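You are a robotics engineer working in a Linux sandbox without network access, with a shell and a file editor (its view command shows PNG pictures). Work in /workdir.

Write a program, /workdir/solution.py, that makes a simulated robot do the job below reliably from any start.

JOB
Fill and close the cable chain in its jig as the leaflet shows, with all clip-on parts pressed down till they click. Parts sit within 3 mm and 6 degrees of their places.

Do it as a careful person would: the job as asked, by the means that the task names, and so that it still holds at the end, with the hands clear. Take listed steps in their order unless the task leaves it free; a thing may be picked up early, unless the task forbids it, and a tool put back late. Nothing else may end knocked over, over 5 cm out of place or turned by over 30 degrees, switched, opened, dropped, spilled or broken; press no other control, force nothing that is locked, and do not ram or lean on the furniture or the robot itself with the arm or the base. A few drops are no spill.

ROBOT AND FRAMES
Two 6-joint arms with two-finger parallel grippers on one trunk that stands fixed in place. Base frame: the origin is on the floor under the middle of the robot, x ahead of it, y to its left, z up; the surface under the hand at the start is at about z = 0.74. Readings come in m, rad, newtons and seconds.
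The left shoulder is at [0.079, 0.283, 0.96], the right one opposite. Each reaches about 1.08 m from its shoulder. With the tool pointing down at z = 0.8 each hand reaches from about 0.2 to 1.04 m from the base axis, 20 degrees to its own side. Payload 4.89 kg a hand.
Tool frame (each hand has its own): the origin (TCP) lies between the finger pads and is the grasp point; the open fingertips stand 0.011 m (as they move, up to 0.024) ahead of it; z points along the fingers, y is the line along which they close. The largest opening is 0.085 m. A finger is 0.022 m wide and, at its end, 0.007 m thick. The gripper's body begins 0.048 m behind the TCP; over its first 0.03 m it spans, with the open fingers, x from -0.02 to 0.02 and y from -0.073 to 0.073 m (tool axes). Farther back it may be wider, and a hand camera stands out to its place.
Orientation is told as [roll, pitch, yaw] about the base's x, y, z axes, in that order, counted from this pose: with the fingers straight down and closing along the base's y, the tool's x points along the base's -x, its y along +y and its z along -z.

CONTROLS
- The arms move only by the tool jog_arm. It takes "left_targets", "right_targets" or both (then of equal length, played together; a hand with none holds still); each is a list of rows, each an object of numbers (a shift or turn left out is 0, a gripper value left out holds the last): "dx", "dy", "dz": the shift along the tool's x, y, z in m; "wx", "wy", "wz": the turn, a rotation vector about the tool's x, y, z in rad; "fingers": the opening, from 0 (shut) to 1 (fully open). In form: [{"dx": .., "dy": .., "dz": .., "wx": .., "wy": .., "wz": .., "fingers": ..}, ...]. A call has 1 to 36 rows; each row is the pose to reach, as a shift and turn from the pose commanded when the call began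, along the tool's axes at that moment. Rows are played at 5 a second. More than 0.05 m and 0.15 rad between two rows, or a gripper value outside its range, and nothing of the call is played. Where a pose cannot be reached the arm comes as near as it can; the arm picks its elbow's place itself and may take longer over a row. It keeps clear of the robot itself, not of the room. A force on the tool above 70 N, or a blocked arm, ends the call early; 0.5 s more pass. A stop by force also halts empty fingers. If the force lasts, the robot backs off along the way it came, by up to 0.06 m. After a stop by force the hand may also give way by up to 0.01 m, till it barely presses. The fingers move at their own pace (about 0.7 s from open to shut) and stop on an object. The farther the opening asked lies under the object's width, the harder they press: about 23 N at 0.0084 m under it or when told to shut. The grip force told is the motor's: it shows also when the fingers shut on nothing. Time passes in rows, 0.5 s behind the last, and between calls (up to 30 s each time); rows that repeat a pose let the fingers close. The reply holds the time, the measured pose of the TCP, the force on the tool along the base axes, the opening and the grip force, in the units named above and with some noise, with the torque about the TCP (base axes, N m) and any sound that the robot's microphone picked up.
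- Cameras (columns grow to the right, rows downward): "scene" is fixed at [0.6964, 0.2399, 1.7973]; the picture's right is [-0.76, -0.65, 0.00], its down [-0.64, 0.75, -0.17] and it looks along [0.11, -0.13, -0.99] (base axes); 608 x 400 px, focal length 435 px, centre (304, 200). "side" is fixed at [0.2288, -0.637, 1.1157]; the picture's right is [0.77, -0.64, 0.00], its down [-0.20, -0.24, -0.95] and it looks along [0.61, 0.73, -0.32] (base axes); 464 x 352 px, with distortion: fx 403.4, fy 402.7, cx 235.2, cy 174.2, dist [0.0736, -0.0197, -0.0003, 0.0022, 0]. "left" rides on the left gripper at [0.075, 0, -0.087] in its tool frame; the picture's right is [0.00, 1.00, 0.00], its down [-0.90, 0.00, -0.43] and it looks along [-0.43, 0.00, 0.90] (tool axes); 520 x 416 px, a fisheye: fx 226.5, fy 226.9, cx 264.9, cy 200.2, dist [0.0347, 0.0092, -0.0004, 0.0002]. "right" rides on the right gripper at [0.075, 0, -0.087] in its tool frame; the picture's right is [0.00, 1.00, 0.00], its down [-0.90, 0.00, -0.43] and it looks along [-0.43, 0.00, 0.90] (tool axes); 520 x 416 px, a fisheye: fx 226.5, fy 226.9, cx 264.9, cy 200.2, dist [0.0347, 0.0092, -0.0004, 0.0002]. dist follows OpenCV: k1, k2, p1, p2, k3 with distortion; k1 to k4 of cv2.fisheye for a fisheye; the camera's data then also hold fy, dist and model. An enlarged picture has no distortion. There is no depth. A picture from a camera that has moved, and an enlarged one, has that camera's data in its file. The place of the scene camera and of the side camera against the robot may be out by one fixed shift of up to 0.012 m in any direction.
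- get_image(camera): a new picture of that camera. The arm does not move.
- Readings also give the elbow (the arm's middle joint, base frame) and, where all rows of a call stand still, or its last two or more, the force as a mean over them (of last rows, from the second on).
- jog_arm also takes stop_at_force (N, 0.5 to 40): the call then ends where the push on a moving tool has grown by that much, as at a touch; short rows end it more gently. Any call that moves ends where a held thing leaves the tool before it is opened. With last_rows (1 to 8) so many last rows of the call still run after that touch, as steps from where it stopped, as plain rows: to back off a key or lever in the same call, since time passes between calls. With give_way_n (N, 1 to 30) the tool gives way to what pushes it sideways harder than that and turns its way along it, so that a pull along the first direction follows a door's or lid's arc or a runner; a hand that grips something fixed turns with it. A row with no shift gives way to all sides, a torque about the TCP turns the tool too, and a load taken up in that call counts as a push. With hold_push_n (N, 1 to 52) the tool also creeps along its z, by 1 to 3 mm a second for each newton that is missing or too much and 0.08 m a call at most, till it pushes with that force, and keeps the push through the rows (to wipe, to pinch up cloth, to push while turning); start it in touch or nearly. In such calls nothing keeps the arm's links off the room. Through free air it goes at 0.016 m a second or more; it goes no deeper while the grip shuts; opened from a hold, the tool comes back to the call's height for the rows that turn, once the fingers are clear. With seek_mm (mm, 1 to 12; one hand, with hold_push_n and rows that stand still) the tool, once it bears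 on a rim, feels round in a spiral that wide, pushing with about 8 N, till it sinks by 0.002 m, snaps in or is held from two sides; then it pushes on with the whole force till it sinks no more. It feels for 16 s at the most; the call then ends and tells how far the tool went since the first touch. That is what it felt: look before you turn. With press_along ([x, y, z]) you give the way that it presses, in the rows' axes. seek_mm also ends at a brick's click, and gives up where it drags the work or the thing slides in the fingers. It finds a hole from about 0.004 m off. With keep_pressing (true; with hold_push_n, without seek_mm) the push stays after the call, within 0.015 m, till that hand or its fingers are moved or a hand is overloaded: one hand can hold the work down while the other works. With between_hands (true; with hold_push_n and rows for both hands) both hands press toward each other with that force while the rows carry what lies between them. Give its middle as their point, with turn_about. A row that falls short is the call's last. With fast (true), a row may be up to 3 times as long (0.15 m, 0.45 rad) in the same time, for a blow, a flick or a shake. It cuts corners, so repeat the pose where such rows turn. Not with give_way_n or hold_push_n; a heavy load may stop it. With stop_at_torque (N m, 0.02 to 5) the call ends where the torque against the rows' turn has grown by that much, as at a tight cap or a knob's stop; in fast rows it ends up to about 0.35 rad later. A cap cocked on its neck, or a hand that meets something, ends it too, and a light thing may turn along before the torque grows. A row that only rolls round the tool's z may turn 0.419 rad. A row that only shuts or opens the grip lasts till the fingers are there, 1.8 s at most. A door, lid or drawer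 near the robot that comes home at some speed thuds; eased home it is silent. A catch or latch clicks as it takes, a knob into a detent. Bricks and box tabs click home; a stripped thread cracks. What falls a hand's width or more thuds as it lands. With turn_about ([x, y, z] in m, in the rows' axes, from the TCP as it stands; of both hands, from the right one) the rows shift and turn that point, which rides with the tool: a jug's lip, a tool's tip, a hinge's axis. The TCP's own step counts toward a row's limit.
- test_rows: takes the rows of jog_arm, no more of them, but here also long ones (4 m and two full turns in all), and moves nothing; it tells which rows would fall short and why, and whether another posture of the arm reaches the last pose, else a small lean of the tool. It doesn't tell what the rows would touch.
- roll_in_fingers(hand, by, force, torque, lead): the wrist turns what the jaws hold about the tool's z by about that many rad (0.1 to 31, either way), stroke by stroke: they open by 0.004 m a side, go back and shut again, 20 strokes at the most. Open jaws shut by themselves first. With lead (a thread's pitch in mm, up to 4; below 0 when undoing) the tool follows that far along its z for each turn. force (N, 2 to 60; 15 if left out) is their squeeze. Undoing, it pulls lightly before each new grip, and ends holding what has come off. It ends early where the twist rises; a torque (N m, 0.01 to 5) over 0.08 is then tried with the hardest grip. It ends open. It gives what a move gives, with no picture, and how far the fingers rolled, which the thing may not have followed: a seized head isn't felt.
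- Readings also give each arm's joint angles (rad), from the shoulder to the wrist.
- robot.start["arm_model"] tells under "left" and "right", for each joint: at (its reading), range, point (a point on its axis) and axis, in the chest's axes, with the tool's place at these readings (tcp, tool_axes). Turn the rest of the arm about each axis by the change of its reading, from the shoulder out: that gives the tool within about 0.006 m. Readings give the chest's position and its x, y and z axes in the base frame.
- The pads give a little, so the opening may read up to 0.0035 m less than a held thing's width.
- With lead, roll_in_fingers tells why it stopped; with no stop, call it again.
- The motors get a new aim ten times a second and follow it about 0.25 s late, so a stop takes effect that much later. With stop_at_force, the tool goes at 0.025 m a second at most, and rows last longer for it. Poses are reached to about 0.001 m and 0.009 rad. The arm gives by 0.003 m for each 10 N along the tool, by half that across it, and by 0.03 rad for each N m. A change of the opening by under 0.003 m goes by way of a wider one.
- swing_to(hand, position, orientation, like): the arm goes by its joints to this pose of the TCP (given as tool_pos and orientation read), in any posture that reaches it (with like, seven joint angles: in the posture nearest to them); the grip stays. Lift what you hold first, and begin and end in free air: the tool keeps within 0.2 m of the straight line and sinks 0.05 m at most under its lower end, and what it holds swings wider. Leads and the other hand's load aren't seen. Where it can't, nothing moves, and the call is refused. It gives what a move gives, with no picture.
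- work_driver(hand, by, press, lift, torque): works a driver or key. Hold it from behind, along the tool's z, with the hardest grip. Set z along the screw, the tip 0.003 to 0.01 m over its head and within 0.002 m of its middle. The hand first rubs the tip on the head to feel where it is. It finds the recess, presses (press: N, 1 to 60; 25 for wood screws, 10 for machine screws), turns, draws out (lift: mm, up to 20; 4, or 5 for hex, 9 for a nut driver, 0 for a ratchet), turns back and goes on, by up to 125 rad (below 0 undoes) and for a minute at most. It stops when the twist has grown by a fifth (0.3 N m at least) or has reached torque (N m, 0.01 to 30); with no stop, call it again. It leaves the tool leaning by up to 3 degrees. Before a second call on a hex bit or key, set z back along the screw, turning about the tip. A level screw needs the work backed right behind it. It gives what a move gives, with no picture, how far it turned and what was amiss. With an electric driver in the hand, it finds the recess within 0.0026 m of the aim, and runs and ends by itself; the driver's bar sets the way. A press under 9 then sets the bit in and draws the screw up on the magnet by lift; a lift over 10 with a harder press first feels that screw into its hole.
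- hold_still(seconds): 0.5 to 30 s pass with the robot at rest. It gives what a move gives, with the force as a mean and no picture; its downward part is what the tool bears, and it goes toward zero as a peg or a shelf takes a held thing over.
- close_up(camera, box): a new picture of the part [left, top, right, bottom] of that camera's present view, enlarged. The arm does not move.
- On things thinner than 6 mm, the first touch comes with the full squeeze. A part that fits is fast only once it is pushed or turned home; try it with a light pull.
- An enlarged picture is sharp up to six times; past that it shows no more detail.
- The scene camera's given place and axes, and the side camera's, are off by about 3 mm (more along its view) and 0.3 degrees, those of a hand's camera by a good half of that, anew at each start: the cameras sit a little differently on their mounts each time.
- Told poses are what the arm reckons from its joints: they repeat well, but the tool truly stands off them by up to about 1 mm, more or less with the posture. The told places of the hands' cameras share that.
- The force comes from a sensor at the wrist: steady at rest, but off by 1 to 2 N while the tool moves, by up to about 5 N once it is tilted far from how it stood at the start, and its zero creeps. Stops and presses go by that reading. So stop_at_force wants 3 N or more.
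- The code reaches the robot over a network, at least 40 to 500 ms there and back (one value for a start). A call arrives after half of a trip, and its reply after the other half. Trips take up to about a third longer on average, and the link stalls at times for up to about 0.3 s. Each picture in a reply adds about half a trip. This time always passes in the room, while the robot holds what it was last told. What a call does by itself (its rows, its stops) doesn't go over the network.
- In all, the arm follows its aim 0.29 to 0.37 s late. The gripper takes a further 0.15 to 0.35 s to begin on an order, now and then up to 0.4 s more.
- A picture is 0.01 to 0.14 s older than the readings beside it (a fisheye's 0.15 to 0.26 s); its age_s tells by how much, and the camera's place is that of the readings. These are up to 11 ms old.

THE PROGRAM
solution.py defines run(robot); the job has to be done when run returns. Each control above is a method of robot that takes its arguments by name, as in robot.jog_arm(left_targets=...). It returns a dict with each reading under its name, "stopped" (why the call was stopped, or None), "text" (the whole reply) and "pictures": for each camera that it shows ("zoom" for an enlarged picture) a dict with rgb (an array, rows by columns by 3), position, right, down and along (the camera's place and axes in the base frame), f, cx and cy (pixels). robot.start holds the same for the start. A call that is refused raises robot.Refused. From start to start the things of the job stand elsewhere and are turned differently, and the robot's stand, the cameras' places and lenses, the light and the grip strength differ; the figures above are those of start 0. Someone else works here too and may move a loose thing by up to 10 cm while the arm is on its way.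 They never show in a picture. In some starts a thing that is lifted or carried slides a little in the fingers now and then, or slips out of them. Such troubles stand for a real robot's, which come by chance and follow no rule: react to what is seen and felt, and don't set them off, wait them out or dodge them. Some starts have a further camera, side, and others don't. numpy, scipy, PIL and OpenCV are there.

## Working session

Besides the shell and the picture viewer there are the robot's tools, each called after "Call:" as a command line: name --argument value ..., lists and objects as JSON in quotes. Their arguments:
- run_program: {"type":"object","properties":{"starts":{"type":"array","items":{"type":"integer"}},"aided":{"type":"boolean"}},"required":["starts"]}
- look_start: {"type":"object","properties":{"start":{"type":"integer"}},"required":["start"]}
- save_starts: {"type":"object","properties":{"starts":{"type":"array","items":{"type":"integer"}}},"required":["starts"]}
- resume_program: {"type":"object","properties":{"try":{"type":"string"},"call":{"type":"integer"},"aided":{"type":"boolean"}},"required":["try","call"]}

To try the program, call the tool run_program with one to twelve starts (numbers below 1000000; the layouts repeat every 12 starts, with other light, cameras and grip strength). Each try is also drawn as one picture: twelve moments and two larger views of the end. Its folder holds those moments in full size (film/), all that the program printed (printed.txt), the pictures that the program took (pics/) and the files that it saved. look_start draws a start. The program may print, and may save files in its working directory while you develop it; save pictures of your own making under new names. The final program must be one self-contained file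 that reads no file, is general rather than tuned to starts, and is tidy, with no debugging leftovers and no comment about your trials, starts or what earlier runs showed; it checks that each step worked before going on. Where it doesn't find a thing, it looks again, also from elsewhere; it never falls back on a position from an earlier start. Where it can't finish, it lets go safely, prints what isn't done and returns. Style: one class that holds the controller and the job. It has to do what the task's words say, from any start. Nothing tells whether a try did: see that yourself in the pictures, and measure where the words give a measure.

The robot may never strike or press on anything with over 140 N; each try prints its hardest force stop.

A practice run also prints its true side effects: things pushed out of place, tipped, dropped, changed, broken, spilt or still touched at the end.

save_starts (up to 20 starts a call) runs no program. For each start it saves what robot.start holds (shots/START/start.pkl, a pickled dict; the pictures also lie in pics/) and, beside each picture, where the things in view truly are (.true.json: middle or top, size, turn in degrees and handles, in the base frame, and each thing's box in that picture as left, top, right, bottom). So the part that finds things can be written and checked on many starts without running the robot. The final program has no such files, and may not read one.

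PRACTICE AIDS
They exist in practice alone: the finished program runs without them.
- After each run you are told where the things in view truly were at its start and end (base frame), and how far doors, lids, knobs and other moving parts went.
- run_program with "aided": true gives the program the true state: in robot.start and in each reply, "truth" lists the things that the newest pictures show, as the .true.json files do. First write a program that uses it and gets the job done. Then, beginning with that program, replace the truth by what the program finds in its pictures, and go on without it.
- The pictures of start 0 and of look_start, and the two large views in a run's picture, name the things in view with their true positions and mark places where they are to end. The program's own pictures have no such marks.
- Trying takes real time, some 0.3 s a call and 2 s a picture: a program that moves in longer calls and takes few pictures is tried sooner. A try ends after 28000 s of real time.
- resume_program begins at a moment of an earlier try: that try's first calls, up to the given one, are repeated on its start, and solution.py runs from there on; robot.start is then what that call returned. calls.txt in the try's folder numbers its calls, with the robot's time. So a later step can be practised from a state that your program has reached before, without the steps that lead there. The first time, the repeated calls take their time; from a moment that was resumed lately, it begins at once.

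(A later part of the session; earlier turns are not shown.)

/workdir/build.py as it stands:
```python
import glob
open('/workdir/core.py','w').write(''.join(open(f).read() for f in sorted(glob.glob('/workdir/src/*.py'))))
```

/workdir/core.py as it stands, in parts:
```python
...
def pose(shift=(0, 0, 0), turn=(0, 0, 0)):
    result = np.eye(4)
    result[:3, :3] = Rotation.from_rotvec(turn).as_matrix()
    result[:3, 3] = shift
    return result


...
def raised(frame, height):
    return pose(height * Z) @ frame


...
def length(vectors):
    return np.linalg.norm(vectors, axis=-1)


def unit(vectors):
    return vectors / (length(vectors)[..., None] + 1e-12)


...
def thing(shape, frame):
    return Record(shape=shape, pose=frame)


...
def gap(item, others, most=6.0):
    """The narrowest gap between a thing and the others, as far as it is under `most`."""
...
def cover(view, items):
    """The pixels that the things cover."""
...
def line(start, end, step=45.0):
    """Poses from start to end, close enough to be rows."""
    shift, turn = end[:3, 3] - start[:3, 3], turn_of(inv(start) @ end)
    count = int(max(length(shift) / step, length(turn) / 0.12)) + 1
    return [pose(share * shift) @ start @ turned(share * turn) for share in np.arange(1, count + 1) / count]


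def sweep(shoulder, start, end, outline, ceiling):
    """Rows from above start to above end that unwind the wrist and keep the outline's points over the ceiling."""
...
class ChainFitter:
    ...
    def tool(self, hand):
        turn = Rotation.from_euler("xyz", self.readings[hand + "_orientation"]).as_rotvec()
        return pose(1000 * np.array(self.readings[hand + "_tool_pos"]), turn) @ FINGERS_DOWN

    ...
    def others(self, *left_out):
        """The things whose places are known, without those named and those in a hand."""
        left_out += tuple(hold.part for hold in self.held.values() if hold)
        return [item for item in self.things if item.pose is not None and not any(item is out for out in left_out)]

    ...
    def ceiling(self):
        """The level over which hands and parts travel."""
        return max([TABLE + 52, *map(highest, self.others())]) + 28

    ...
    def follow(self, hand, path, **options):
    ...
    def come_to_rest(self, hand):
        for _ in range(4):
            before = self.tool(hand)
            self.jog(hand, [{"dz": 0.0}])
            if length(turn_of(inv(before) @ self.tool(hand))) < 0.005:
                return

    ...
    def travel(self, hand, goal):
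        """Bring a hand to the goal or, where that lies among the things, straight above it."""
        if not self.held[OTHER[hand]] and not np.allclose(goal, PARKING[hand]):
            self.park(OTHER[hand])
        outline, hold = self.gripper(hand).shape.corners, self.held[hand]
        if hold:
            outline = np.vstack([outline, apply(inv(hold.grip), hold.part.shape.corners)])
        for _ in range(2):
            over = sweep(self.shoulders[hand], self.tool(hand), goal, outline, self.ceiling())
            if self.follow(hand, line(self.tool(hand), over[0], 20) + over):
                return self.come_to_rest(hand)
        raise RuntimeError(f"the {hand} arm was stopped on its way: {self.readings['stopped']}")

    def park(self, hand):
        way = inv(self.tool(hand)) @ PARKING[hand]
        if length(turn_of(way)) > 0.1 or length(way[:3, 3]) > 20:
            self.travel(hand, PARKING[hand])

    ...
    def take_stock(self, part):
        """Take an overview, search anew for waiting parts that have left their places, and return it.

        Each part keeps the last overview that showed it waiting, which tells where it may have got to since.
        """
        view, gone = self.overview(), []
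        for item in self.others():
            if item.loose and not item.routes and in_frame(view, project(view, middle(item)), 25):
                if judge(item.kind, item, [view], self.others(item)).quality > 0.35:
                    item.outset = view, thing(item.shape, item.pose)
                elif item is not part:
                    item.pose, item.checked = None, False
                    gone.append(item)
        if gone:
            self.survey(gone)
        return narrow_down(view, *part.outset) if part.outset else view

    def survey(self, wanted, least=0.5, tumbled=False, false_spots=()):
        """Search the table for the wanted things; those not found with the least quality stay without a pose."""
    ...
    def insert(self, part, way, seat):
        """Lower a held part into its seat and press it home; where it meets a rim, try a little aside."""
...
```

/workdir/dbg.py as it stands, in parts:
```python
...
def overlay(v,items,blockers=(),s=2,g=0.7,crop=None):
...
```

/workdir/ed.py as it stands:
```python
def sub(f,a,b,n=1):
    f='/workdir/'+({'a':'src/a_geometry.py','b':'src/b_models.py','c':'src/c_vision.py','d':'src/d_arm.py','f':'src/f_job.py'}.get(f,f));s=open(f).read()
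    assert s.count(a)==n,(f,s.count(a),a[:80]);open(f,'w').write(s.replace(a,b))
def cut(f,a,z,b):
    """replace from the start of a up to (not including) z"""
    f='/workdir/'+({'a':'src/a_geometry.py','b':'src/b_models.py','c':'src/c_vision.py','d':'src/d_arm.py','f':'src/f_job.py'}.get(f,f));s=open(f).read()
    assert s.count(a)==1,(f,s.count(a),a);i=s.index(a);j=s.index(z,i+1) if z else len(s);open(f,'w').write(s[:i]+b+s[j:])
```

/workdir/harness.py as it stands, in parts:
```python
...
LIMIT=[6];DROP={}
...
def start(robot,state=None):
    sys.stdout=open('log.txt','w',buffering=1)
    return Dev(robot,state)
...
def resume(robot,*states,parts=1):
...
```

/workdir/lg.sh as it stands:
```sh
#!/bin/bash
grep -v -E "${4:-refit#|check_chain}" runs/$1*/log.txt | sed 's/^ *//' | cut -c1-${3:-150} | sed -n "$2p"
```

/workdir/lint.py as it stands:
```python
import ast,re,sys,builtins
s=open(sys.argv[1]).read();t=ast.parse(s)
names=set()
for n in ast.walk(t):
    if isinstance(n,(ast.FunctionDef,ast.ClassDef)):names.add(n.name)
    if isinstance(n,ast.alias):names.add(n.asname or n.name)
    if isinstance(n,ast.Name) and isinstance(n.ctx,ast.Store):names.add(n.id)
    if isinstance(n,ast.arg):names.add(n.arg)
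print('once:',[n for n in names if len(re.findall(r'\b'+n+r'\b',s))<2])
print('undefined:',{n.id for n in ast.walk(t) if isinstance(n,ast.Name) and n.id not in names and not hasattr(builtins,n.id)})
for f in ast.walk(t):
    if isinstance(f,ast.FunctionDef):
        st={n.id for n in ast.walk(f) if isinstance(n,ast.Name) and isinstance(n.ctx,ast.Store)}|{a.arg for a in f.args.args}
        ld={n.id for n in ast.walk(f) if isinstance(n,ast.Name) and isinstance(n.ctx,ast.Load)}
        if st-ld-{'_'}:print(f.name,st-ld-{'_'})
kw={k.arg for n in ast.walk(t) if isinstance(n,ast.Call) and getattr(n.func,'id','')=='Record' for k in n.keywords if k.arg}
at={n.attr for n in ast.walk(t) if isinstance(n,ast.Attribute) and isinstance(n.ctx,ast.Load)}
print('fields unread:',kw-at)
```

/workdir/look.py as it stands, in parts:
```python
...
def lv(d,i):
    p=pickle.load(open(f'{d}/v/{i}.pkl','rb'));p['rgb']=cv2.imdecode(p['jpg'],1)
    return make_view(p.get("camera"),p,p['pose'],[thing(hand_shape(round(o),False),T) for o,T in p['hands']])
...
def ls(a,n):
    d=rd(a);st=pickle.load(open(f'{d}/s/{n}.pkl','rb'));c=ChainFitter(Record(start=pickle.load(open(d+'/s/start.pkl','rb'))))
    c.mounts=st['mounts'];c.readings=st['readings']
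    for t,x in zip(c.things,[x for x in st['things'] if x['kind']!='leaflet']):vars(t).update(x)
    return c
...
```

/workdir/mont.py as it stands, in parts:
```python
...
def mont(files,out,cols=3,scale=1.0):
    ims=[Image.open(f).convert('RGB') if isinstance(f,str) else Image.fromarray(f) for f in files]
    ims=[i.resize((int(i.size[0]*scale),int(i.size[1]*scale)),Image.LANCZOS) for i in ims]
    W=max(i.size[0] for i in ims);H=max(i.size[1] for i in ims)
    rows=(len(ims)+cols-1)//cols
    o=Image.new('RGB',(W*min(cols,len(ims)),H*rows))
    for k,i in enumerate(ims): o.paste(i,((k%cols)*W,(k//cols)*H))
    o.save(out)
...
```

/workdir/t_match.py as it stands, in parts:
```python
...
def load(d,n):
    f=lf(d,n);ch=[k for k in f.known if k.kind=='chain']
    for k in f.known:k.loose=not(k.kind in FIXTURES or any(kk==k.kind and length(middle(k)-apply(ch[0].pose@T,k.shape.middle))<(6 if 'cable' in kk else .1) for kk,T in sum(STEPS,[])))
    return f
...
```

Call:
resume_program --try "028_start55" --call 131 --aided true

```text
start 55: the program ran to its end; ended at 536 s after 92 calls; force stops 0; side effects: none; picture: runs/029_start55/film.png
truly, at the start (base frame, m): strain relief comb middle [0.931, 0.207, 0.766], turned -114.0 degrees; strain relief comb middle [0.914, 0.166, 0.766], turned -114.0 degrees; orange cable length middle [0.988, -0.127, 0.763], turned -86.0 degrees; green cable length middle [1.02, -0.125, 0.761], turned -86.0 degrees; grey cable length middle [1.052, -0.122, 0.762], turned -86.0 degrees; separator middle [0.763, 0.315, 0.768], turned -114.0 degrees; separator middle [0.737, 0.257, 0.768], turned -114.0 degrees; separator middle [0.799, 0.299, 0.768], turned -114.0 degrees; separator middle [0.774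, 0.241, 0.768], turned -114.0 degrees; separator middle [0.836, 0.283, 0.768], turned -114.0 degrees; separator middle [0.81, 0.225, 0.768], turned -114.0 degrees; black end bracket middle [0.664, 0.017, 0.758], turned -15.0 degrees; blue end bracket middle [0.716, -0.24, 0.758], turned -108.0 degrees; crossbar middle [0.683, -0.312, 0.746], turned 85.0 degrees; crossbar middle [0.72, -0.108, 0.746], turned 164.0 degrees; crossbar middle [0.92, -0.42, 0.758], turned -34.0 degrees
truly, at the end (base frame, m): strain relief comb middle [0.931, 0.207, 0.766], turned -114.0 degrees; strain relief comb middle [0.914, 0.166, 0.766], turned -114.0 degrees; orange cable length middle [0.988, -0.127, 0.763], turned -86.0 degrees; green cable length middle [1.02, -0.125, 0.761], turned -86.0 degrees; grey cable length middle [1.052, -0.122, 0.762], turned -86.0 degrees; separator middle [0.857, 0.0, 0.766], turned 90.0 degrees; separator middle [0.737, 0.257, 0.768], turned -114.0 degrees; separator middle [0.857, -0.1, 0.766], turned -90.0 degrees; separator middle [0.774, 0.241, 0.768], turned -114.0 degrees; separator middle [0.883, 0.0, 0.766], turned -90.0 degrees; separator middle [0.81, 0.225, 0.768], turned -114.0 degrees; black end bracket middle [0.664, 0.017, 0.758], turned -15.0 degrees; blue end bracket middle [0.716, -0.24, 0.758], turned -108.0 degrees; crossbar middle [0.683, -0.312, 0.746], turned 85.0 degrees; crossbar middle [0.72, -0.108, 0.746], turned 164.0 degrees; crossbar middle [0.92, -0.42, 0.758], turned -34.0 degrees
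```

Call:
resume_program --try "028_start52" --call 134 --aided true

```text
start 52: the program ran to its end; ended at 1016 s after 237 calls; force stops 0; side effects: none; picture: runs/030_start52/film.png
truly, at the start (base frame, m): strain relief comb middle [0.873, 0.195, 0.766], turned -88.0 degrees; strain relief comb middle [0.875, 0.152, 0.766], turned -88.0 degrees; orange cable length middle [0.993, -0.072, 0.763], turned -88.0 degrees; green cable length middle [1.025, -0.071, 0.761], turned -88.0 degrees; grey cable length middle [1.057, -0.07, 0.762], turned -88.0 degrees; separator middle [0.674, 0.22, 0.768], turned -88.0 degrees; separator middle [0.676, 0.156, 0.768], turned -88.0 degrees; separator middle [0.714, 0.222, 0.768], turned -88.0 degrees; separator middle [0.716, 0.158, 0.768], turned -88.0 degrees; separator middle [0.754, 0.223, 0.768], turned -88.0 degrees; separator middle [0.756, 0.159, 0.768], turned -88.0 degrees; black end bracket middle [0.716, -0.087, 0.758], turned 50.0 degrees; blue end bracket middle [0.707, -0.284, 0.758], turned -75.0 degrees; crossbar middle [0.702, -0.528, 0.75], turned -174.0 degrees; crossbar middle [0.791, -0.557, 0.746], turned -55.0 degrees; crossbar middle [0.903, -0.503, 0.75], turned -82.0 degrees
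truly, at the end (base frame, m): strain relief comb middle [0.873, 0.195, 0.766], turned -88.0 degrees; strain relief comb middle [0.875, 0.152, 0.766], turned -88.0 degrees; orange cable length middle [0.993, -0.072, 0.763], turned -88.0 degrees; green cable length middle [1.025, -0.071, 0.761], turned -88.0 degrees; grey cable length middle [1.057, -0.07, 0.762], turned -88.0 degrees; separator middle [0.856, -0.15, 0.766], turned -89.0 degrees; separator middle [0.676, 0.156, 0.768], turned -88.0 degrees; separator middle [0.845, -0.026, 0.753], turned -14.0 degrees; separator middle [0.716, 0.158, 0.768], turned -88.0 degrees; separator middle [0.856, -0.05, 0.766], turned 90.0 degrees; separator middle [0.756, 0.159, 0.768], turned -88.0 degrees; black end bracket middle [0.716, -0.087, 0.758], turned 50.0 degrees; blue end bracket middle [0.707, -0.284, 0.758], turned -75.0 degrees; crossbar middle [0.702, -0.528, 0.75], turned -174.0 degrees; crossbar middle [0.791, -0.557, 0.746], turned -55.0 degrees; crossbar middle [0.903, -0.503, 0.75], turned -82.0 degrees
```

```bash
cd /workdir && for r in 029 030; do ./lg.sh $r 1,42 140 'refit#|MISFIT.*0.[03]$|check_chain|advance'; echo; done
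```

```text
fit_one separator  c131 t305 real0 cpu1 MB116
match#2 separator q0.91 m146 [902.4 -73.9 752.4][94.5 0.0 -98.1] 2s P0.89 ERR [-0.9 0.6 -0.0] yaw 82.0 tilt 95
pick_up separator fetch 18.8 c140
take separator right cost 2.3+1.5 w22.0/25.5 tilt 0 tip[0.0 0.7 13.2] c140
c146 right [889.2 -72.2 775.5][0.0 0.2 -8.2] F[0.3 -0.3 1.5] w26.0 {'stop_at_force': 4} FORCE
shut w21.9 F[0.5 -0.1 1.2]
set_down right  c148
c152 right [753.3 101.5 767.8][-0.1 -1.2 26.4] F[0.5 -0.2 0.8] w21.9 {'stop_at_force': 3.5} FORCE
match#5 marker q0.87 m117 [768.9 28.4 739.9][0.0 -0.0 136.7] 0s 
match#6 separator q0.61 m23 [765.0 107.6 745.5][96.3 1.0 -63.9] 17s P0.86 ERR [-0.6 0.0 0.6] yaw 115.0 tilt 95
pick_up separator pass to seat 6.0 c163
take separator left cost 0.1+0.8 w22.0/34.0 tilt 6 tip[0.0 2.0 0.0] c163
shut w21.9 F[0.3 0.1 1.4]
hand_over separator pass to seat 6.0 c171
shut w3.2 F[3.0 -0.6 -2.3]
insert separator right cost 0.1+0.1 w3.2/8.2 tilt 0 tip[-0.5 0.0 26.5]  c186
c194 right [856.5 -100.5 798.1][-0.1 -3.0 90.2] F[1.2 -1.3 0.6] w3.2 {'stop_at_force': 5} heard: snap FORCE
ended at [1.6 -0.5 -0.1][0.1 -0.4 0.2] clicked True
fit_one separator  c197 t481 real243 cpu42 MB249
match#18 separator q0.81 m72 [835.3 283.4 751.7][-0.0 0.0 66.3] 2s P1.00 ERR [-0.7 0.4 1.2] yaw -114.0 tilt 0
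pick_up separator seat 0.9 c206
take separator left cost 0.2+0.2 w3.2/15.2 tilt 15 tip[0.1 0.0 28.4] c206
shut w3.2 F[0.2 -0.8 -1.1]
insert separator left cost 0.3+0.2 w3.2/8.2 tilt 15 tip[0.1 0.0 28.4]  c214
c220 left [882.3 7.0 800.6][-0.6 15.2 90.2] F[0.8 -1.2 0.2] w3.2 {'stop_at_force': 5} heard: snap FORCE
ended at [-0.7 -0.2 1.0][0.3 0.1 0.3] clicked True
MISFIT separator [0.0 -0.0 -0.6] 0.2
ABORT

fit_one separator  c134 t336 real0 cpu1 MB116
match#1 separator q0.83 m155 [852.1 -13.5 754.9][89.3 -12.1 -19.1] 2s P0.74 ERR [-0.7 -0.0 0.2] yaw -19.0 tilt 88
nudge separator c145
shut w0.0 F[1.1 -0.2 -0.3]
match#2 separator q0.83 m150 [852.0 -14.3 754.7][89.1 -13.0 -19.2] 2s P0.73 ERR [-0.8 0.2 -0.0] yaw -19.0 tilt 88
nudge separator c163
shut w0.0 F[0.7 0.1 -0.4]
c168 left [876.9 -18.6 782.7][-0.4 -0.6 -0.3] F[0.8 0.2 -0.5] w0.0 {'stop_at_force': 4} left hand out of reach, approached as far as the arm
c171 left [873.2 -15.4 834.5][-0.5 -0.8 -0.3] F[0.5 -0.3 -0.4] w0.0  left hand out of reach, approached as far as the arm can: row 2 (row 2:
survey  c173 t474 real180 cpu55 MB236
match#3 marker q0.98 m59 [841.4 77.0 740.0][0.0 -0.0 50.2] 0s 
match#4 comb q0.44 m6 [593.4 490.4 740.0][0.0 -0.0 -179.8] 0s ERR?
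match#5 comb q0.44 m1 [594.6 144.5 740.0][0.0 0.0 0.2] 0s ERR?
match#6 comb q0.46 m7 [595.6 -142.4 740.0][0.0 0.0 0.2] 0s ERR?
match#7 comb q0.44 m3 [593.8 369.9 740.0][0.0 -0.0 -179.8] 0s ERR?
match#8 comb q0.44 m4 [593.5 460.3 740.0][0.0 0.0 0.2] 0s ERR?
match#9 comb q0.45 m5 [594.5 158.6 740.0][0.0 0.0 0.2] 0s ERR?
match#10 comb q0.47 m8 [595.6 -140.4 740.0][-0.0 0.0 0.2] 0s ERR?
match#11 comb q0.45 m3 [593.9 356.4 740.0][0.0 0.0 0.3] 0s ERR?
match#12 comb q0.34 m-19 [597.1 409.8 740.0][-0.0 -0.0 -179.9] 0s ERR?
match#13 comb q0.84 m124 [877.4 145.8 740.0][-0.0 -0.0 94.0] 0s ERR [2.4 -6.2 -8.0] yaw -88.0 tilt 0
match#14 comb q0.33 m-20 [597.0 420.6 740.0][-0.0 -0.0 -180.0] 0s ERR?
match#15 comb q0.43 m11 [718.5 255.8 740.0][-0.0 0.0 92.3] 0s ERR?
match#16 comb q0.40 m10 [676.1 254.2 740.0][0.0 -0.0 92.8] 0s ERR?
match#17 comb q0.31 m-26 [597.2 344.3 740.0][0.0 0.0 0.1] 0s ERR?
match#18 comb q0.58 m39 [855.2 261.0 740.0][0.0 -0.0 92.3] 0s ERR?
match#19 comb q0.62 m49 [742.6 256.4 740.0][0.0 0.0 92.1] 0s ERR?
match#20 comb q0.39 m-18 [804.9 -134.5 740.0][-0.0 0.0 -179.8] 0s ERR?
match#21 comb q0.35 m-25 [979.2 -184.2 740.0][-0.0 0.0 178.0] 0s ERR?
match#22 separator q0.82 m151 [852.6 -14.5 754.7][90.3 -13.7 -20.4] 2s P0.93 ERR [-0.5 0.0 -0.4] yaw -20.0 tilt 88
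nudge separator c209
shut w0.0 F[0.6 -0.8 0.1]
survey  c219 t566 real320 cpu89 MB259
match#23 comb q0.44 m3 [593.6 425.9 740.0][0.0 0.0 0.2] 0s ERR?
match#24 comb q0.44 m1 [594.5 172.6 740.0][0.0 0.0 0.1] 0s ERR?
match#25 comb q0.44 m2 [595.6 -142.4 740.0][0.0 -0.0 0.2] 0s ERR?
match#26 comb q0.45 m3 [594.7 123.5 740.0][0.0 0.0 0.2] 0s ERR?
match#27 comb q0.34 m-18 [597.2 428.1 740.0][0.0 0.0 0.1] 0s ERR?
match#28 comb q0.45 m19 [744.2 256.8 740.0][0.0 -0.0 92.8] 0s ERR?
match#29 comb q0.84 m123 [875.8 190.7 740.0][-0.0 0.0 93.9] 0s ERR [2.8 -4.3 -8.0] yaw -88.0 tilt 0
match#30 separator q0.84 m143 [849.8 -13.1 754.1][89.0 -10.7 -14.2] 2s P0.70 ERR [-0.5 -0.1 -0.6] yaw -14.0 tilt 85
nudge separator c238
```

```bash
cd /workdir && grep -E "^ *c[0-9]+ " runs/030_start52/log.txt | sed 's/^ *//' | cut -c1-300 | head -8; grep -c "out of reach" runs/02[1-8]*/log.txt | grep -v ":0"; python look.py 30:52 v173 v219 v136 2>&1 | tail -1; ls runs/030_start52/v | grep -v f | sort -n | head -14 | tr '\n' ' '; python -c "
import pickle,glob
for f in sorted(glob.glob('runs/030_start52/s/[0-9]*.pkl'))[:5]:r=pickle.load(open(f,'rb'))['readings'];print(f[-7:],r['left_joint angles'],r['left_tool_pos'],r['left_orientation'])
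print(pickle.load(open('runs/030_start52/s/start.pkl','rb'))['arm_model']['left']['range'])"
```

```text
c168 left [876.9 -18.6 782.7][-0.4 -0.6 -0.3] F[0.8 0.2 -0.5] w0.0 {'stop_at_force': 4} left hand out of reach, approached as far as the arm can: row 26 (row 26: joint 3 at its end (1 is at the shoulder); short by 0.003 m and 0.0 rad)
c171 left [873.2 -15.4 834.5][-0.5 -0.8 -0.3] F[0.5 -0.3 -0.4] w0.0  left hand out of reach, approached as far as the arm can: row 2 (row 2: joint 3 at its end (1 is at the shoulder); short by 0.01 m and 0.0 rad)
c264 left [870.1 -16.2 833.9][0.0 -0.4 0.1] F[0.9 -0.4 -0.7] w0.0  left hand out of reach, approached as far as the arm can: row 2 (row 2: joint 3 at its end (1 is at the shoulder); short by 0.011 m and 0.0 rad)
c291 right [861.6 -7.7 778.3][-0.2 0.3 45.3] F[-0.3 -1.8 2.6] w0.0 {'stop_at_force': 4} FORCE
c309 left [863.6 -11.5 775.0][0.1 -0.1 0.2] F[2.0 -0.6 0.0] w0.0 {'stop_at_force': 4} FORCE
c325 right [862.8 -5.2 779.2][0.5 -0.0 -0.1] F[-0.9 -2.2 1.3] w0.0 {'stop_at_force': 4} FORCE
c341 right [861.8 -7.1 779.6][0.0 -0.0 0.0] F[-0.8 -1.3 3.0] w0.0 {'stop_at_force': 4} FORCE
c368 right [856.3 -150.1 795.6][0.0 -0.0 90.6] F[-0.5 -1.6 1.9] w3.2 {'stop_at_force': 5} heard: snap FORCE
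runs/023_start51/log.txt:1
FileNotFoundError: [Errno 2] No such file or directory: 'runs/030_start52/v/136.pkl'
137.pkl 140.pkl 145.pkl 155.pkl 158.pkl 163.pkl 173.pkl 176.pkl 177.pkl 178.pkl 179.pkl 180.pkl 181.pkl 182.pkl 134.pkl [-0.651, -0.187, 0.0, 2.103, 1.915, 1.573, -0.653] [0.4503, 0.5498, 1.0023] [0.0, 0.004, -0.001]
152.pkl [0.346, 1.225, 0.0, 0.497, 1.721, 1.567, 0.346] [0.8488, -0.0075, 0.8032] [-0.004, 0.002, 0.0]
170.pkl [0.346, 1.405, 0.0, 0.126, 1.543, 1.567, 0.34] [0.8739, -0.017, 0.806] [-0.007, -0.011, -0.005]
216.pkl [-0.656, -0.19, 0.0, 2.119, 1.925, 1.566, -0.656] [0.4486, 0.5488, 0.9978] [-0.005, 0.0, 0.0]
245.pkl [-0.654, -0.182, 0.0, 2.112, 1.927, 1.569, -0.654] [0.4508, 0.5507, 0.9977] [-0.003, 0.002, 0.0]
[[-2.96706, 2.96706], [-1.65806, 1.95477], [0.0, 0.0], [0.03491, 2.86234], [-1.15192, 4.76475], [-2.96706, 2.96706], [-3.05433, 3.05433]]
```

```bash
cd /workdir && python - <<'E'
from look import *
d='runs/030_start52';ims=[]
for n in (155,173):
    v=lv(d,n);im=overlay(v,[],[],1);m=cover(v,v.hands);im[m&~cv2.erode(m.astype(np.uint8),np.ones((3,3))).astype(bool)]=(0,0,255);ims.append(im)
mont(ims,'pics/a.png',2,1)
E
sed -n '/^16[89] /,/^175 /p' runs/030_start52/calls.txt | head -9; grep -n "^3[4-9] \|^4[01] " runs/030_start52/calls.txt
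```

```text
168 468.5 s jog_arm
169 469.8 s jog_arm
170 471.8 s jog_arm
171 473.0 s jog_arm
172 473.9 s jog_arm
173 474.0 s get_image
174 479.8 s jog_arm
175 480.8 s jog_arm
34:34 60.3 s close_up
35:35 60.8 s close_up
36:36 62.9 s close_up
37:37 63.6 s close_up
38:38 65.8 s close_up
39:39 67.9 s close_up
40:40 69.1 s close_up
41:41 70.2 s close_up
```

View /workdir/pics/a.png

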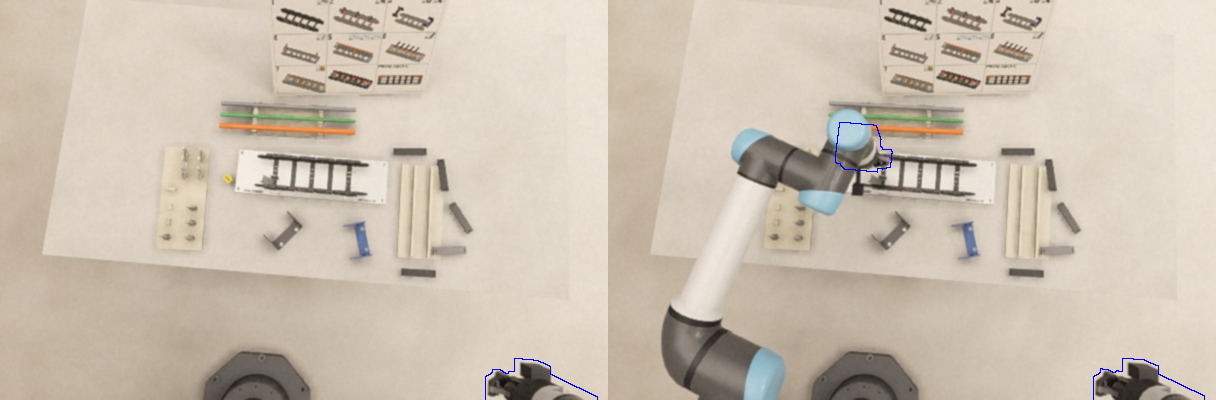

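```bash
cd /workdir && python - <<'E'
from ed import *
cut('f','''        for _ in range(2):
            over = sweep(''','    def park(self','''        for inward in (0, 0, 8, 16):  # an arm at full stretch must come in a little to rise
            start = self.tool(hand)
            clear = pose(inward * unit(self.shoulders[hand] - start[:3, 3])) @ start
            over = sweep(self.shoulders[hand], clear, goal, outline, self.ceiling())
            if self.follow(hand, line(start, over[0], 20) + over) and length((self.tool(hand) - over[-1])[:3, 3]) < 25:
                return self.come_to_rest(hand)
        raise RuntimeError(f"the {hand} arm did not get to its goal: {self.readings['stopped'] or 'out of reach'}")

''')
sub('f','for inward in (0, 0, 8, 16):','for inward in (0, 5, 15):')
sub('f','self.survey(gone)','self.survey(gone, 0.66)')
E
python build.py; python lint.py core.py; awk 'length>120{print FILENAME":"FNR": "$0}' src/*.py; cat fake.py | head -40; diff -r src_v23 src | grep '^>' | wc -l
```

```text
once: ['__init__']
undefined: {'trouble'}
fields unread: set()
from look import *
def fake(c):
    """kinematic stand-in for offline dry runs"""
    def jog_arm(**k):
        h='left' if 'left_targets' in k else 'right';r=k[h+'_targets'][-1];T=c.tool(h)@pose(1000*np.array([r.get(a,0) for a in('dx','dy','dz')]),[r.get(a,0) for a in('wx','wy','wz')])
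        R=dict(c.readings);R[h+'_tool_pos']=T[:3,3]/1000;R[h+'_orientation']=Rotation.from_matrix((T@FINGERS_DOWN)[:3,:3]).as_euler('xyz');R['stopped']=None;R['text']=''
        if 'fingers' in r:R[h+'_width']=r['fingers']*.085
        print(h,len(k[h+'_targets']),sh(T@FINGERS_DOWN),{a:b for a,b in k.items() if 'targets' not in a});return R
    c.robot.jog_arm=jog_arm;return c
154
```

```bash
cd /workdir && python - <<'E'
from look import *
for d in sorted(glob.glob('runs/02[1238]_*')):
    ns=sorted(int(os.path.basename(f)[:-4]) for f in glob.glob(d+'/s/[0-9]*.pkl'));o=set()
    for n in ns[::3]:
        c=ls(d,n);L=[t for t in c.others() if t.loose]
        for a in L:
            for b in L:
                if a is not b and gap(b,[thing(a.shape,raised(a.pose,4))])<-1.5:o.add((a.kind,b.kind))
    if o:print(d,o)
E
cat > solution.py <<'E'
import sys; sys.path.insert(0,'/workdir')
import harness
harness.LIMIT[0]=9
def run(robot):harness.resume(robot,'23:47:169',parts=1)
E
```

```text
(no output)
```

Call:
resume_program --try "023_start47" --call 169 --aided true

```text
start 47: the program ran to its end; ended at 524 s after 62 calls; force stops 0; side effects: none; picture: runs/031_start47/film.png
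truly, at the start (base frame, m): strain relief comb middle [0.899, 0.236, 0.766], turned -92.0 degrees; strain relief comb middle [0.897, 0.192, 0.766], turned -92.0 degrees; orange cable length middle [0.981, -0.045, 0.763], turned -91.0 degrees; green cable length middle [1.013, -0.045, 0.761], turned -91.0 degrees; grey cable length middle [1.045, -0.046, 0.762], turned -91.0 degrees; separator middle [0.702, 0.275, 0.768], turned -92.0 degrees; separator middle [0.7, 0.211, 0.768], turned -92.0 degrees; separator middle [0.742, 0.274, 0.768], turned -92.0 degrees; separator middle [0.74, 0.21, 0.768], turned -92.0 degrees; separator middle [0.782, 0.272, 0.768], turned -92.0 degrees; separator middle [0.78, 0.208, 0.768], turned -92.0 degrees; black end bracket middle [0.687, 0.058, 0.758], turned 122.0 degrees; blue end bracket middle [0.735, -0.222, 0.758], turned 42.0 degrees; crossbar middle [0.732, -0.061, 0.746], turned 141.0 degrees; crossbar middle [0.85, -0.322, 0.758], turned -24.0 degrees; crossbar middle [0.69, -0.368, 0.758], turned -38.0 degrees
truly, at the end (base frame, m): strain relief comb middle [0.899, 0.236, 0.766], turned -92.0 degrees; strain relief comb middle [0.897, 0.192, 0.766], turned -92.0 degrees; orange cable length middle [0.981, -0.045, 0.763], turned -91.0 degrees; green cable length middle [1.013, -0.045, 0.761], turned -91.0 degrees; grey cable length middle [1.045, -0.046, 0.762], turned -91.0 degrees; separator middle [0.858, 0.049, 0.766], turned 91.0 degrees; separator middle [0.857, -0.151, 0.766], turned 90.0 degrees; separator middle [0.884, 0.049, 0.766], turned 90.0 degrees; separator middle [0.74, 0.21, 0.768], turned -92.0 degrees; separator middle [0.857, -0.051, 0.766], turned -90.0 degrees; separator middle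 [0.78, 0.208, 0.768], turned -92.0 degrees; black end bracket middle [0.685, 0.12, 0.758], turned 122.0 degrees; blue end bracket middle [0.735, -0.222, 0.758], turned 42.0 degrees; crossbar middle [0.732, -0.061, 0.746], turned 141.0 degrees; crossbar middle [0.85, -0.322, 0.758], turned -24.0 degrees; crossbar middle [0.69, -0.368, 0.758], turned -38.0 degrees
```

```bash
cd /workdir && ./lg.sh 031 1,30 150 'refit#|MISFIT.*0.[03]$|check_chain'
```

```text
fit_one separator  c169 t352 real0 cpu1 MB116
advance separator  c169
survey   c172 t358 real7 cpu1 MB129
match#1 black bracket q0.90 m357 [684.5 120.6 740.0][0.0 -0.0 -58.6] 0s ERR [-0.5 0.6 0.3] yaw 122.0 tilt 0
match#2 separator q0.39 m4 [1092.9 219.9 753.6][153.5 83.0 164.0] 13s P1.00 ERR?
match#3 separator q0.40 m-10 [1089.0 197.1 748.8][-52.9 -33.7 125.7] 15s P1.00 ERR?
match#6 separator q0.54 m6 [1085.5 208.2 751.3][77.2 56.6 -10.6] 15s P1.00 ERR?
match#7 separator q0.89 m92 [757.4 16.4 750.9][155.6 90.0 -68.7] 1s P1.00 ERR [-0.2 -0.4 -0.1] yaw 136.0 tilt 92
pick_up separator pass to seat 7.2 c199
take separator left cost 0.0+0.9 w3.2/15.2 tilt 0 tip[5.0 0.0 25.5] c199
shut w3.2 F[-0.4 0.0 -0.4]
hand_over separator pass to seat 7.2 c207
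shut w3.2 F[0.0 -0.4 -0.1]
insert separator right cost 0.1+0.4 w3.2/8.2 tilt 0 tip[-12.5 0.0 24.0]  c222
c228 right [857.6 -162.7 795.9][0.0 -0.1 89.6] F[0.7 0.0 1.2] w3.2 {'stop_at_force': 5} heard: snap FORCE
ended at [-0.6 -0.6 -0.7][-0.0 0.3 -0.2] clicked True
ABORT
```

```bash
cd /workdir && cp core.py solution.py && cp core.py core_v32.py && python -c "
import ast;ast.parse(open('solution.py').read());import solution;print('ok')" && grep -n -E "open\(|pickle|import " solution.py | head -12
```

```text
ok
7:from contextlib import suppress
8:from functools import lru_cache, partial
9:from itertools import islice, product
10:from types import SimpleNamespace as Record
12:import cv2
13:import numpy as np
14:from scipy.optimize import least_squares
15:from scipy.spatial import ConvexHull
16:from scipy.spatial.transform import Rotation
```

Call:
run_program --starts '[120,121,122,123,124,125]'

```text
start 120: the program ran to its end; ended at 1463 s after 679 calls; force stops 0; side effects: none; picture: runs/032_start120/film.png
truly, at the start (base frame, m): strain relief comb middle [0.933, 0.405, 0.766], turned -91.0 degrees; strain relief comb middle [0.932, 0.361, 0.766], turned -91.0 degrees; orange cable length middle [0.984, 0.13, 0.763], turned -96.0 degrees; green cable length middle [1.016, 0.126, 0.761], turned -96.0 degrees; grey cable length middle [1.048, 0.123, 0.762], turned -96.0 degrees; separator middle [0.736, 0.442, 0.768], turned -91.0 degrees; separator middle [0.734, 0.378, 0.768], turned -91.0 degrees; separator middle [0.776, 0.441, 0.768], turned -91.0 degrees; separator middle [0.774, 0.377, 0.768], turned -91.0 degrees; separator middle [0.816, 0.44, 0.768], turned -91.0 degrees; separator middle [0.814, 0.376, 0.768],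 turned -91.0 degrees; black end bracket middle [0.726, 0.162, 0.758], turned -108.0 degrees; blue end bracket middle [0.701, 0.054, 0.758], turned -113.0 degrees; crossbar middle [0.696, -0.2, 0.758], turned 0.0 degrees; crossbar middle [1.006, -0.145, 0.746], turned 146.0 degrees; crossbar middle [0.889, -0.128, 0.746], turned 88.0 degrees
truly, at the end (base frame, m): strain relief comb middle [0.869, 0.261, 0.77], turned -90.0 degrees; strain relief comb middle [0.869, -0.06, 0.77], turned -90.0 degrees; orange cable length middle [0.896, 0.1, 0.762], turned -90.0 degrees; green cable length middle [0.869, 0.1, 0.76], turned 90.0 degrees; grey cable length middle [0.843, 0.1, 0.761], turned -90.0 degrees; separator middle [0.856, 0.1, 0.766], turned 90.0 degrees; separator middle [0.882, 0.2, 0.766], turned 90.0 degrees; separator middle [0.856, 0.2, 0.766], turned 90.0 degrees; separator middle [0.856, 0.0, 0.766], turned 90.0 degrees; separator middle [0.882, 0.1, 0.766], turned 90.0 degrees; separator middle [0.882, 0.0, 0.766], turned -90.0 degrees; black end bracket middle [0.869, 0.254, 0.767], turned -90.0 degrees; blue end bracket middle [0.869, -0.054, 0.767], turned -90.0 degrees; crossbar middle [0.869, 0.15, 0.784], turned 90.0 degrees; crossbar middle [0.869, 0.1, 0.784], turned 90.0 degrees; crossbar middle [0.869, 0.0, 0.784], turned 90.0 degrees
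The chain is filled and closed.

start 121: the program ran to its end; ended at 1765 s after 711 calls; force stops 0; side effects: none; picture: runs/032_start121/film.png
truly, at the start (base frame, m): strain relief comb middle [0.876, 0.148, 0.766], turned -88.0 degrees; strain relief comb middle [0.878, 0.104, 0.766], turned -88.0 degrees; orange cable length middle [0.998, -0.113, 0.763], turned -90.0 degrees; green cable length middle [1.03, -0.113, 0.761], turned -90.0 degrees; grey cable length middle [1.062, -0.113, 0.762], turned -90.0 degrees; separator middle [0.677, 0.171, 0.768], turned -88.0 degrees; separator middle [0.68, 0.108, 0.768], turned -88.0 degrees; separator middle [0.717, 0.173, 0.768], turned -88.0 degrees; separator middle [0.72, 0.109, 0.768], turned -88.0 degrees; separator middle [0.757, 0.175, 0.768], turned -88.0 degrees; separator middle [0.76, 0.111, 0.768], turned -88.0 degrees; black end bracket middle [0.755, -0.116, 0.758], turned -6.0 degrees; blue end bracket middle [0.706, -0.24, 0.758], turned 69.0 degrees; crossbar middle [0.699, -0.417, 0.756], turned 169.0 degrees; crossbar middle [0.748, -0.45, 0.758], turned 0.0 degrees; crossbar middle [1.054, -0.367, 0.746], turned 31.0 degrees
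truly, at the end (base frame, m): strain relief comb middle [0.87, 0.01, 0.77], turned -90.0 degrees; strain relief comb middle [0.869, -0.31, 0.77], turned -90.0 degrees; orange cable length middle [0.897, -0.15, 0.762], turned -90.0 degrees; green cable length middle [0.869, -0.15, 0.76], turned -90.0 degrees; grey cable length middle [0.843, -0.15, 0.761], turned 90.0 degrees; separator middle [0.882, -0.15, 0.766], turned -90.0 degrees; separator middle [0.882, -0.05, 0.766], turned -90.0 degrees; separator middle [0.856, -0.05, 0.766], turned -90.0 degrees; separator middle [0.882, -0.25, 0.766], turned -90.0 degrees; separator middle [0.856, -0.15, 0.766], turned 90.0 degrees; separator middle [0.856, -0.25, 0.766], turned -90.0 degrees; black end bracket middle [0.869, 0.004, 0.767], turned -90.0 degrees; blue end bracket middle [0.869, -0.304, 0.767], turned -90.0 degrees; crossbar middle [0.869, -0.1, 0.784], turned 90.0 degrees; crossbar middle [0.869, -0.2, 0.784], turned 90.0 degrees; crossbar middle [0.869, -0.15, 0.784], turned -90.0 degrees
The chain is filled and closed.

start 122: the program ran to its end; ended at 1616 s after 695 calls; force stops 0; side effects: none; picture: runs/032_start122/film.png
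truly, at the start (base frame, m): strain relief comb middle [0.889, 0.425, 0.766], turned -91.0 degrees; strain relief comb middle [0.889, 0.381, 0.766], turned -91.0 degrees; orange cable length middle [0.994, 0.138, 0.763], turned -87.0 degrees; green cable length middle [1.026, 0.14, 0.761], turned -87.0 degrees; grey cable length middle [1.058, 0.141, 0.762], turned -87.0 degrees; separator middle [0.692, 0.458, 0.768], turned -91.0 degrees; separator middle [0.691, 0.394, 0.768], turned -91.0 degrees; separator middle [0.732, 0.458, 0.768], turned -91.0 degrees; separator middle [0.731, 0.394, 0.768], turned -91.0 degrees; separator middle [0.772, 0.458, 0.768], turned -91.0 degrees; separator middle [0.771, 0.394, 0.768], turned -91.0 degrees; black end bracket middle [0.742, 0.187, 0.758], turned -148.0 degrees; blue end bracket middle [0.682, 0.027, 0.758], turned -123.0 degrees; crossbar middle [0.775, -0.073, 0.746], turned -165.0 degrees; crossbar middle [0.634, -0.184, 0.746], turned 1.0 degrees; crossbar middle [1.026, -0.175, 0.746], turned 45.0 degrees
truly, at the end (base frame, m): strain relief comb middle [0.869, 0.26, 0.77], turned -89.0 degrees; strain relief comb middle [0.871, -0.061, 0.77], turned -89.0 degrees; orange cable length middle [0.897, 0.1, 0.762], turned -90.0 degrees; green cable length middle [0.87, 0.1, 0.76], turned -90.0 degrees; grey cable length middle [0.843, 0.1, 0.761], turned -90.0 degrees; separator middle [0.857, 0.1, 0.766], turned 90.0 degrees; separator middle [0.882, 0.2, 0.766], turned 91.0 degrees; separator middle [0.883, 0.1, 0.766], turned 90.0 degrees; separator middle [0.858, 0.0, 0.766], turned 92.0 degrees; separator middle [0.856, 0.2, 0.766], turned 91.0 degrees; separator middle [0.884, 0.0, 0.766], turned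 -89.0 degrees; black end bracket middle [0.869, 0.254, 0.767], turned -89.0 degrees; blue end bracket middle [0.871, -0.054, 0.767], turned -89.0 degrees; crossbar middle [0.87, 0.1, 0.784], turned -90.0 degrees; crossbar middle [0.87, 0.15, 0.784], turned 91.0 degrees; crossbar middle [0.869, 0.2, 0.784], turned 90.0 degrees
The chain is filled and closed.

start 123: the program ran to its end; ended at 1974 s after 889 calls; force stops 0; side effects: none; picture: runs/032_start123/film.png
truly, at the start (base frame, m): strain relief comb middle [0.906, 0.253, 0.766], turned -80.0 degrees; strain relief comb middle [0.914, 0.209, 0.766], turned -80.0 degrees; orange cable length middle [0.995, -0.143, 0.763], turned -93.0 degrees; green cable length middle [1.027, -0.144, 0.761], turned -93.0 degrees; grey cable length middle [1.059, -0.145, 0.762], turned -93.0 degrees; separator middle [0.706, 0.25, 0.768], turned -80.0 degrees; separator middle [0.717, 0.187, 0.768], turned -80.0 degrees; separator middle [0.745, 0.257, 0.768], turned -80.0 degrees; separator middle [0.756, 0.194, 0.768], turned -80.0 degrees; separator middle [0.785, 0.264, 0.768], turned -80.0 degrees; separator middle [0.796, 0.201, 0.768], turned -80.0 degrees; black end bracket middle [0.732, -0.045, 0.758], turned 71.0 degrees; blue end bracket middle [0.696, -0.199, 0.758], turned 122.0 degrees; crossbar middle [0.675, -0.316, 0.75], turned -33.0 degrees; crossbar middle [1.06, -0.411, 0.746], turned -63.0 degrees; crossbar middle [0.832, -0.54, 0.746], turned -60.0 degrees
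truly, at the end (base frame, m): strain relief comb middle [0.871, 0.06, 0.77], turned -90.0 degrees; strain relief comb middle [0.87, -0.261, 0.77], turned -90.0 degrees; orange cable length middle [0.898, -0.101, 0.762], turned -90.0 degrees; green cable length middle [0.871, -0.101, 0.76], turned 90.0 degrees; grey cable length middle [0.844, -0.101, 0.761], turned -90.0 degrees; separator middle [0.857, -0.1, 0.766], turned 90.0 degrees; separator middle [0.883, -0.101, 0.766], turned -90.0 degrees; separator middle [0.884, -0.001, 0.766], turned 90.0 degrees; separator middle [0.857, -0.2, 0.766], turned 90.0 degrees; separator middle [0.858, 0.0, 0.766], turned -90.0 degrees; separator middle [0.883, -0.201, 0.766], turned -90.0 degrees; black end bracket middle [0.871, 0.053, 0.767], turned -90.0 degrees; blue end bracket middle [0.87, -0.254, 0.767], turned -90.0 degrees; crossbar middle [0.871, 0.0, 0.784], turned -90.0 degrees; crossbar middle [0.871, -0.05, 0.784], turned -91.0 degrees; crossbar middle [0.87, -0.15, 0.784], turned -90.0 degrees
Trying again: the comb slipped out of the fingers.
Trying again: the comb slipped out of the fingers.
Trying again: the comb slipped out of the fingers.
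Trying again: the comb does not go into its seat.
The chain is filled and closed.

start 124: the program ran to its end; ended at 1577 s after 693 calls; force stops 0; side effects: none; picture: runs/032_start124/film.png
truly, at the start (base frame, m): strain relief comb middle [0.873, 0.196, 0.766], turned -88.0 degrees; strain relief comb middle [0.874, 0.152, 0.766], turned -88.0 degrees; orange cable length middle [0.993, -0.072, 0.763], turned -88.0 degrees; green cable length middle [1.025, -0.071, 0.761], turned -88.0 degrees; grey cable length middle [1.057, -0.07, 0.762], turned -88.0 degrees; separator middle [0.674, 0.22, 0.768], turned -88.0 degrees; separator middle [0.676, 0.156, 0.768], turned -88.0 degrees; separator middle [0.714, 0.222, 0.768], turned -88.0 degrees; separator middle [0.716, 0.158, 0.768], turned -88.0 degrees; separator middle [0.754, 0.223, 0.768], turned -88.0 degrees; separator middle [0.756, 0.159, 0.768], turned -88.0 degrees; black end bracket middle [0.716, -0.086, 0.758], turned 50.0 degrees; blue end bracket middle [0.707, -0.284, 0.758], turned -75.0 degrees; crossbar middle [0.702, -0.528, 0.75], turned -174.0 degrees; crossbar middle [0.791, -0.557, 0.746], turned -55.0 degrees; crossbar middle [0.903, -0.503, 0.75], turned -82.0 degrees
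truly, at the end (base frame, m): strain relief comb middle [0.869, 0.01, 0.77], turned -90.0 degrees; strain relief comb middle [0.871, -0.31, 0.77], turned -90.0 degrees; orange cable length middle [0.896, -0.151, 0.762], turned -90.0 degrees; green cable length middle [0.87, -0.151, 0.76], turned -90.0 degrees; grey cable length middle [0.845, -0.15, 0.761], turned 90.0 degrees; separator middle [0.883, -0.15, 0.766], turned -90.0 degrees; separator middle [0.883, -0.05, 0.766], turned -90.0 degrees; separator middle [0.857, -0.15, 0.766], turned 90.0 degrees; separator middle [0.883, -0.25, 0.766], turned -90.0 degrees; separator middle [0.857, -0.05, 0.766], turned 90.0 degrees; separator middle [0.857, -0.25, 0.766], turned -90.0 degrees; black end bracket middle [0.869, 0.004, 0.766], turned -90.0 degrees; blue end bracket middle [0.87, -0.304, 0.767], turned -91.0 degrees; crossbar middle [0.87, -0.1, 0.784], turned -90.0 degrees; crossbar middle [0.87, -0.2, 0.784], turned -90.0 degrees; crossbar middle [0.87, -0.25, 0.784], turned -90.0 degrees
Trying again: the crossbar is no longer where it was.
The chain is filled and closed.

start 125: the program ran to its end; ended at 1660 s after 744 calls; force stops 0; side effects: none; picture: runs/032_start125/film.png
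truly, at the start (base frame, m): strain relief comb middle [0.91, 0.394, 0.766], turned -86.0 degrees; strain relief comb middle [0.913, 0.35, 0.766], turned -86.0 degrees; orange cable length middle [0.991, 0.093, 0.763], turned -96.0 degrees; green cable length middle [1.023, 0.09, 0.761], turned -96.0 degrees; grey cable length middle [1.055, 0.086, 0.762], turned -96.0 degrees; separator middle [0.711, 0.412, 0.768], turned -86.0 degrees; separator middle [0.715, 0.349, 0.768], turned -86.0 degrees; separator middle [0.751, 0.415, 0.768], turned -86.0 degrees; separator middle [0.755, 0.351, 0.768], turned -86.0 degrees; separator middle [0.79, 0.418, 0.768], turned -86.0 degrees; separator middle [0.795, 0.354, 0.768], turned -86.0 degrees; black end bracket middle [0.782, 0.529, 0.758], turned -122.0 degrees; blue end bracket middle [0.683, 0.116, 0.758], turned -64.0 degrees; crossbar middle [0.911, -0.142, 0.75], turned 96.0 degrees; crossbar middle [0.699, -0.03, 0.746], turned 174.0 degrees; crossbar middle [0.789, -0.112, 0.746], turned 80.0 degrees
truly, at the end (base frame, m): strain relief comb middle [0.869, 0.26, 0.77], turned -90.0 degrees; strain relief comb middle [0.868, -0.06, 0.77], turned -90.0 degrees; orange cable length middle [0.896, 0.101, 0.762], turned -90.0 degrees; green cable length middle [0.869, 0.1, 0.76], turned -91.0 degrees; grey cable length middle [0.844, 0.101, 0.761], turned -90.0 degrees; separator middle [0.856, 0.2, 0.766], turned 91.0 degrees; separator middle [0.882, 0.0, 0.766], turned -90.0 degrees; separator middle [0.882, 0.1, 0.766], turned 90.0 degrees; separator middle [0.856, 0.0, 0.766], turned 91.0 degrees; separator middle [0.856, 0.1, 0.766], turned 90.0 degrees; separator middle [0.882, 0.2, 0.766], turned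 90.0 degrees; black end bracket middle [0.869, 0.254, 0.767], turned -90.0 degrees; blue end bracket middle [0.869, -0.054, 0.767], turned -90.0 degrees; crossbar middle [0.869, 0.0, 0.784], turned 90.0 degrees; crossbar middle [0.869, 0.1, 0.784], turned -90.0 degrees; crossbar middle [0.869, 0.2, 0.784], turned 90.0 degrees
Trying again: the crossbar is no longer where it was.
The chain is filled and closed.
```

```bash
cd /workdir && ls runs/032_start120 runs/032_start120/film | tr '\n' ' '; ls runs/032_start120/pics | tail -6; python -c "
import cv2;print(cv2.imread('runs/032_start120/film.png').shape)"
```

```text
runs/032_start120: calls.txt film film.png pics printed.txt solution.py  runs/032_start120/film: 00_0s.png 01_47s.png 02_88s.png 03_203s.png 04_330s.png 05_496s.png 06_628s.png 07_755s.png 08_868s.png 09_1059s.png 10_1225s.png 11_1463s.png 716_zoom.json
716_zoom.png
718_zoom.json
718_zoom.png
722_zoom.json
722_zoom.png
(1000, 1280, 3)
```

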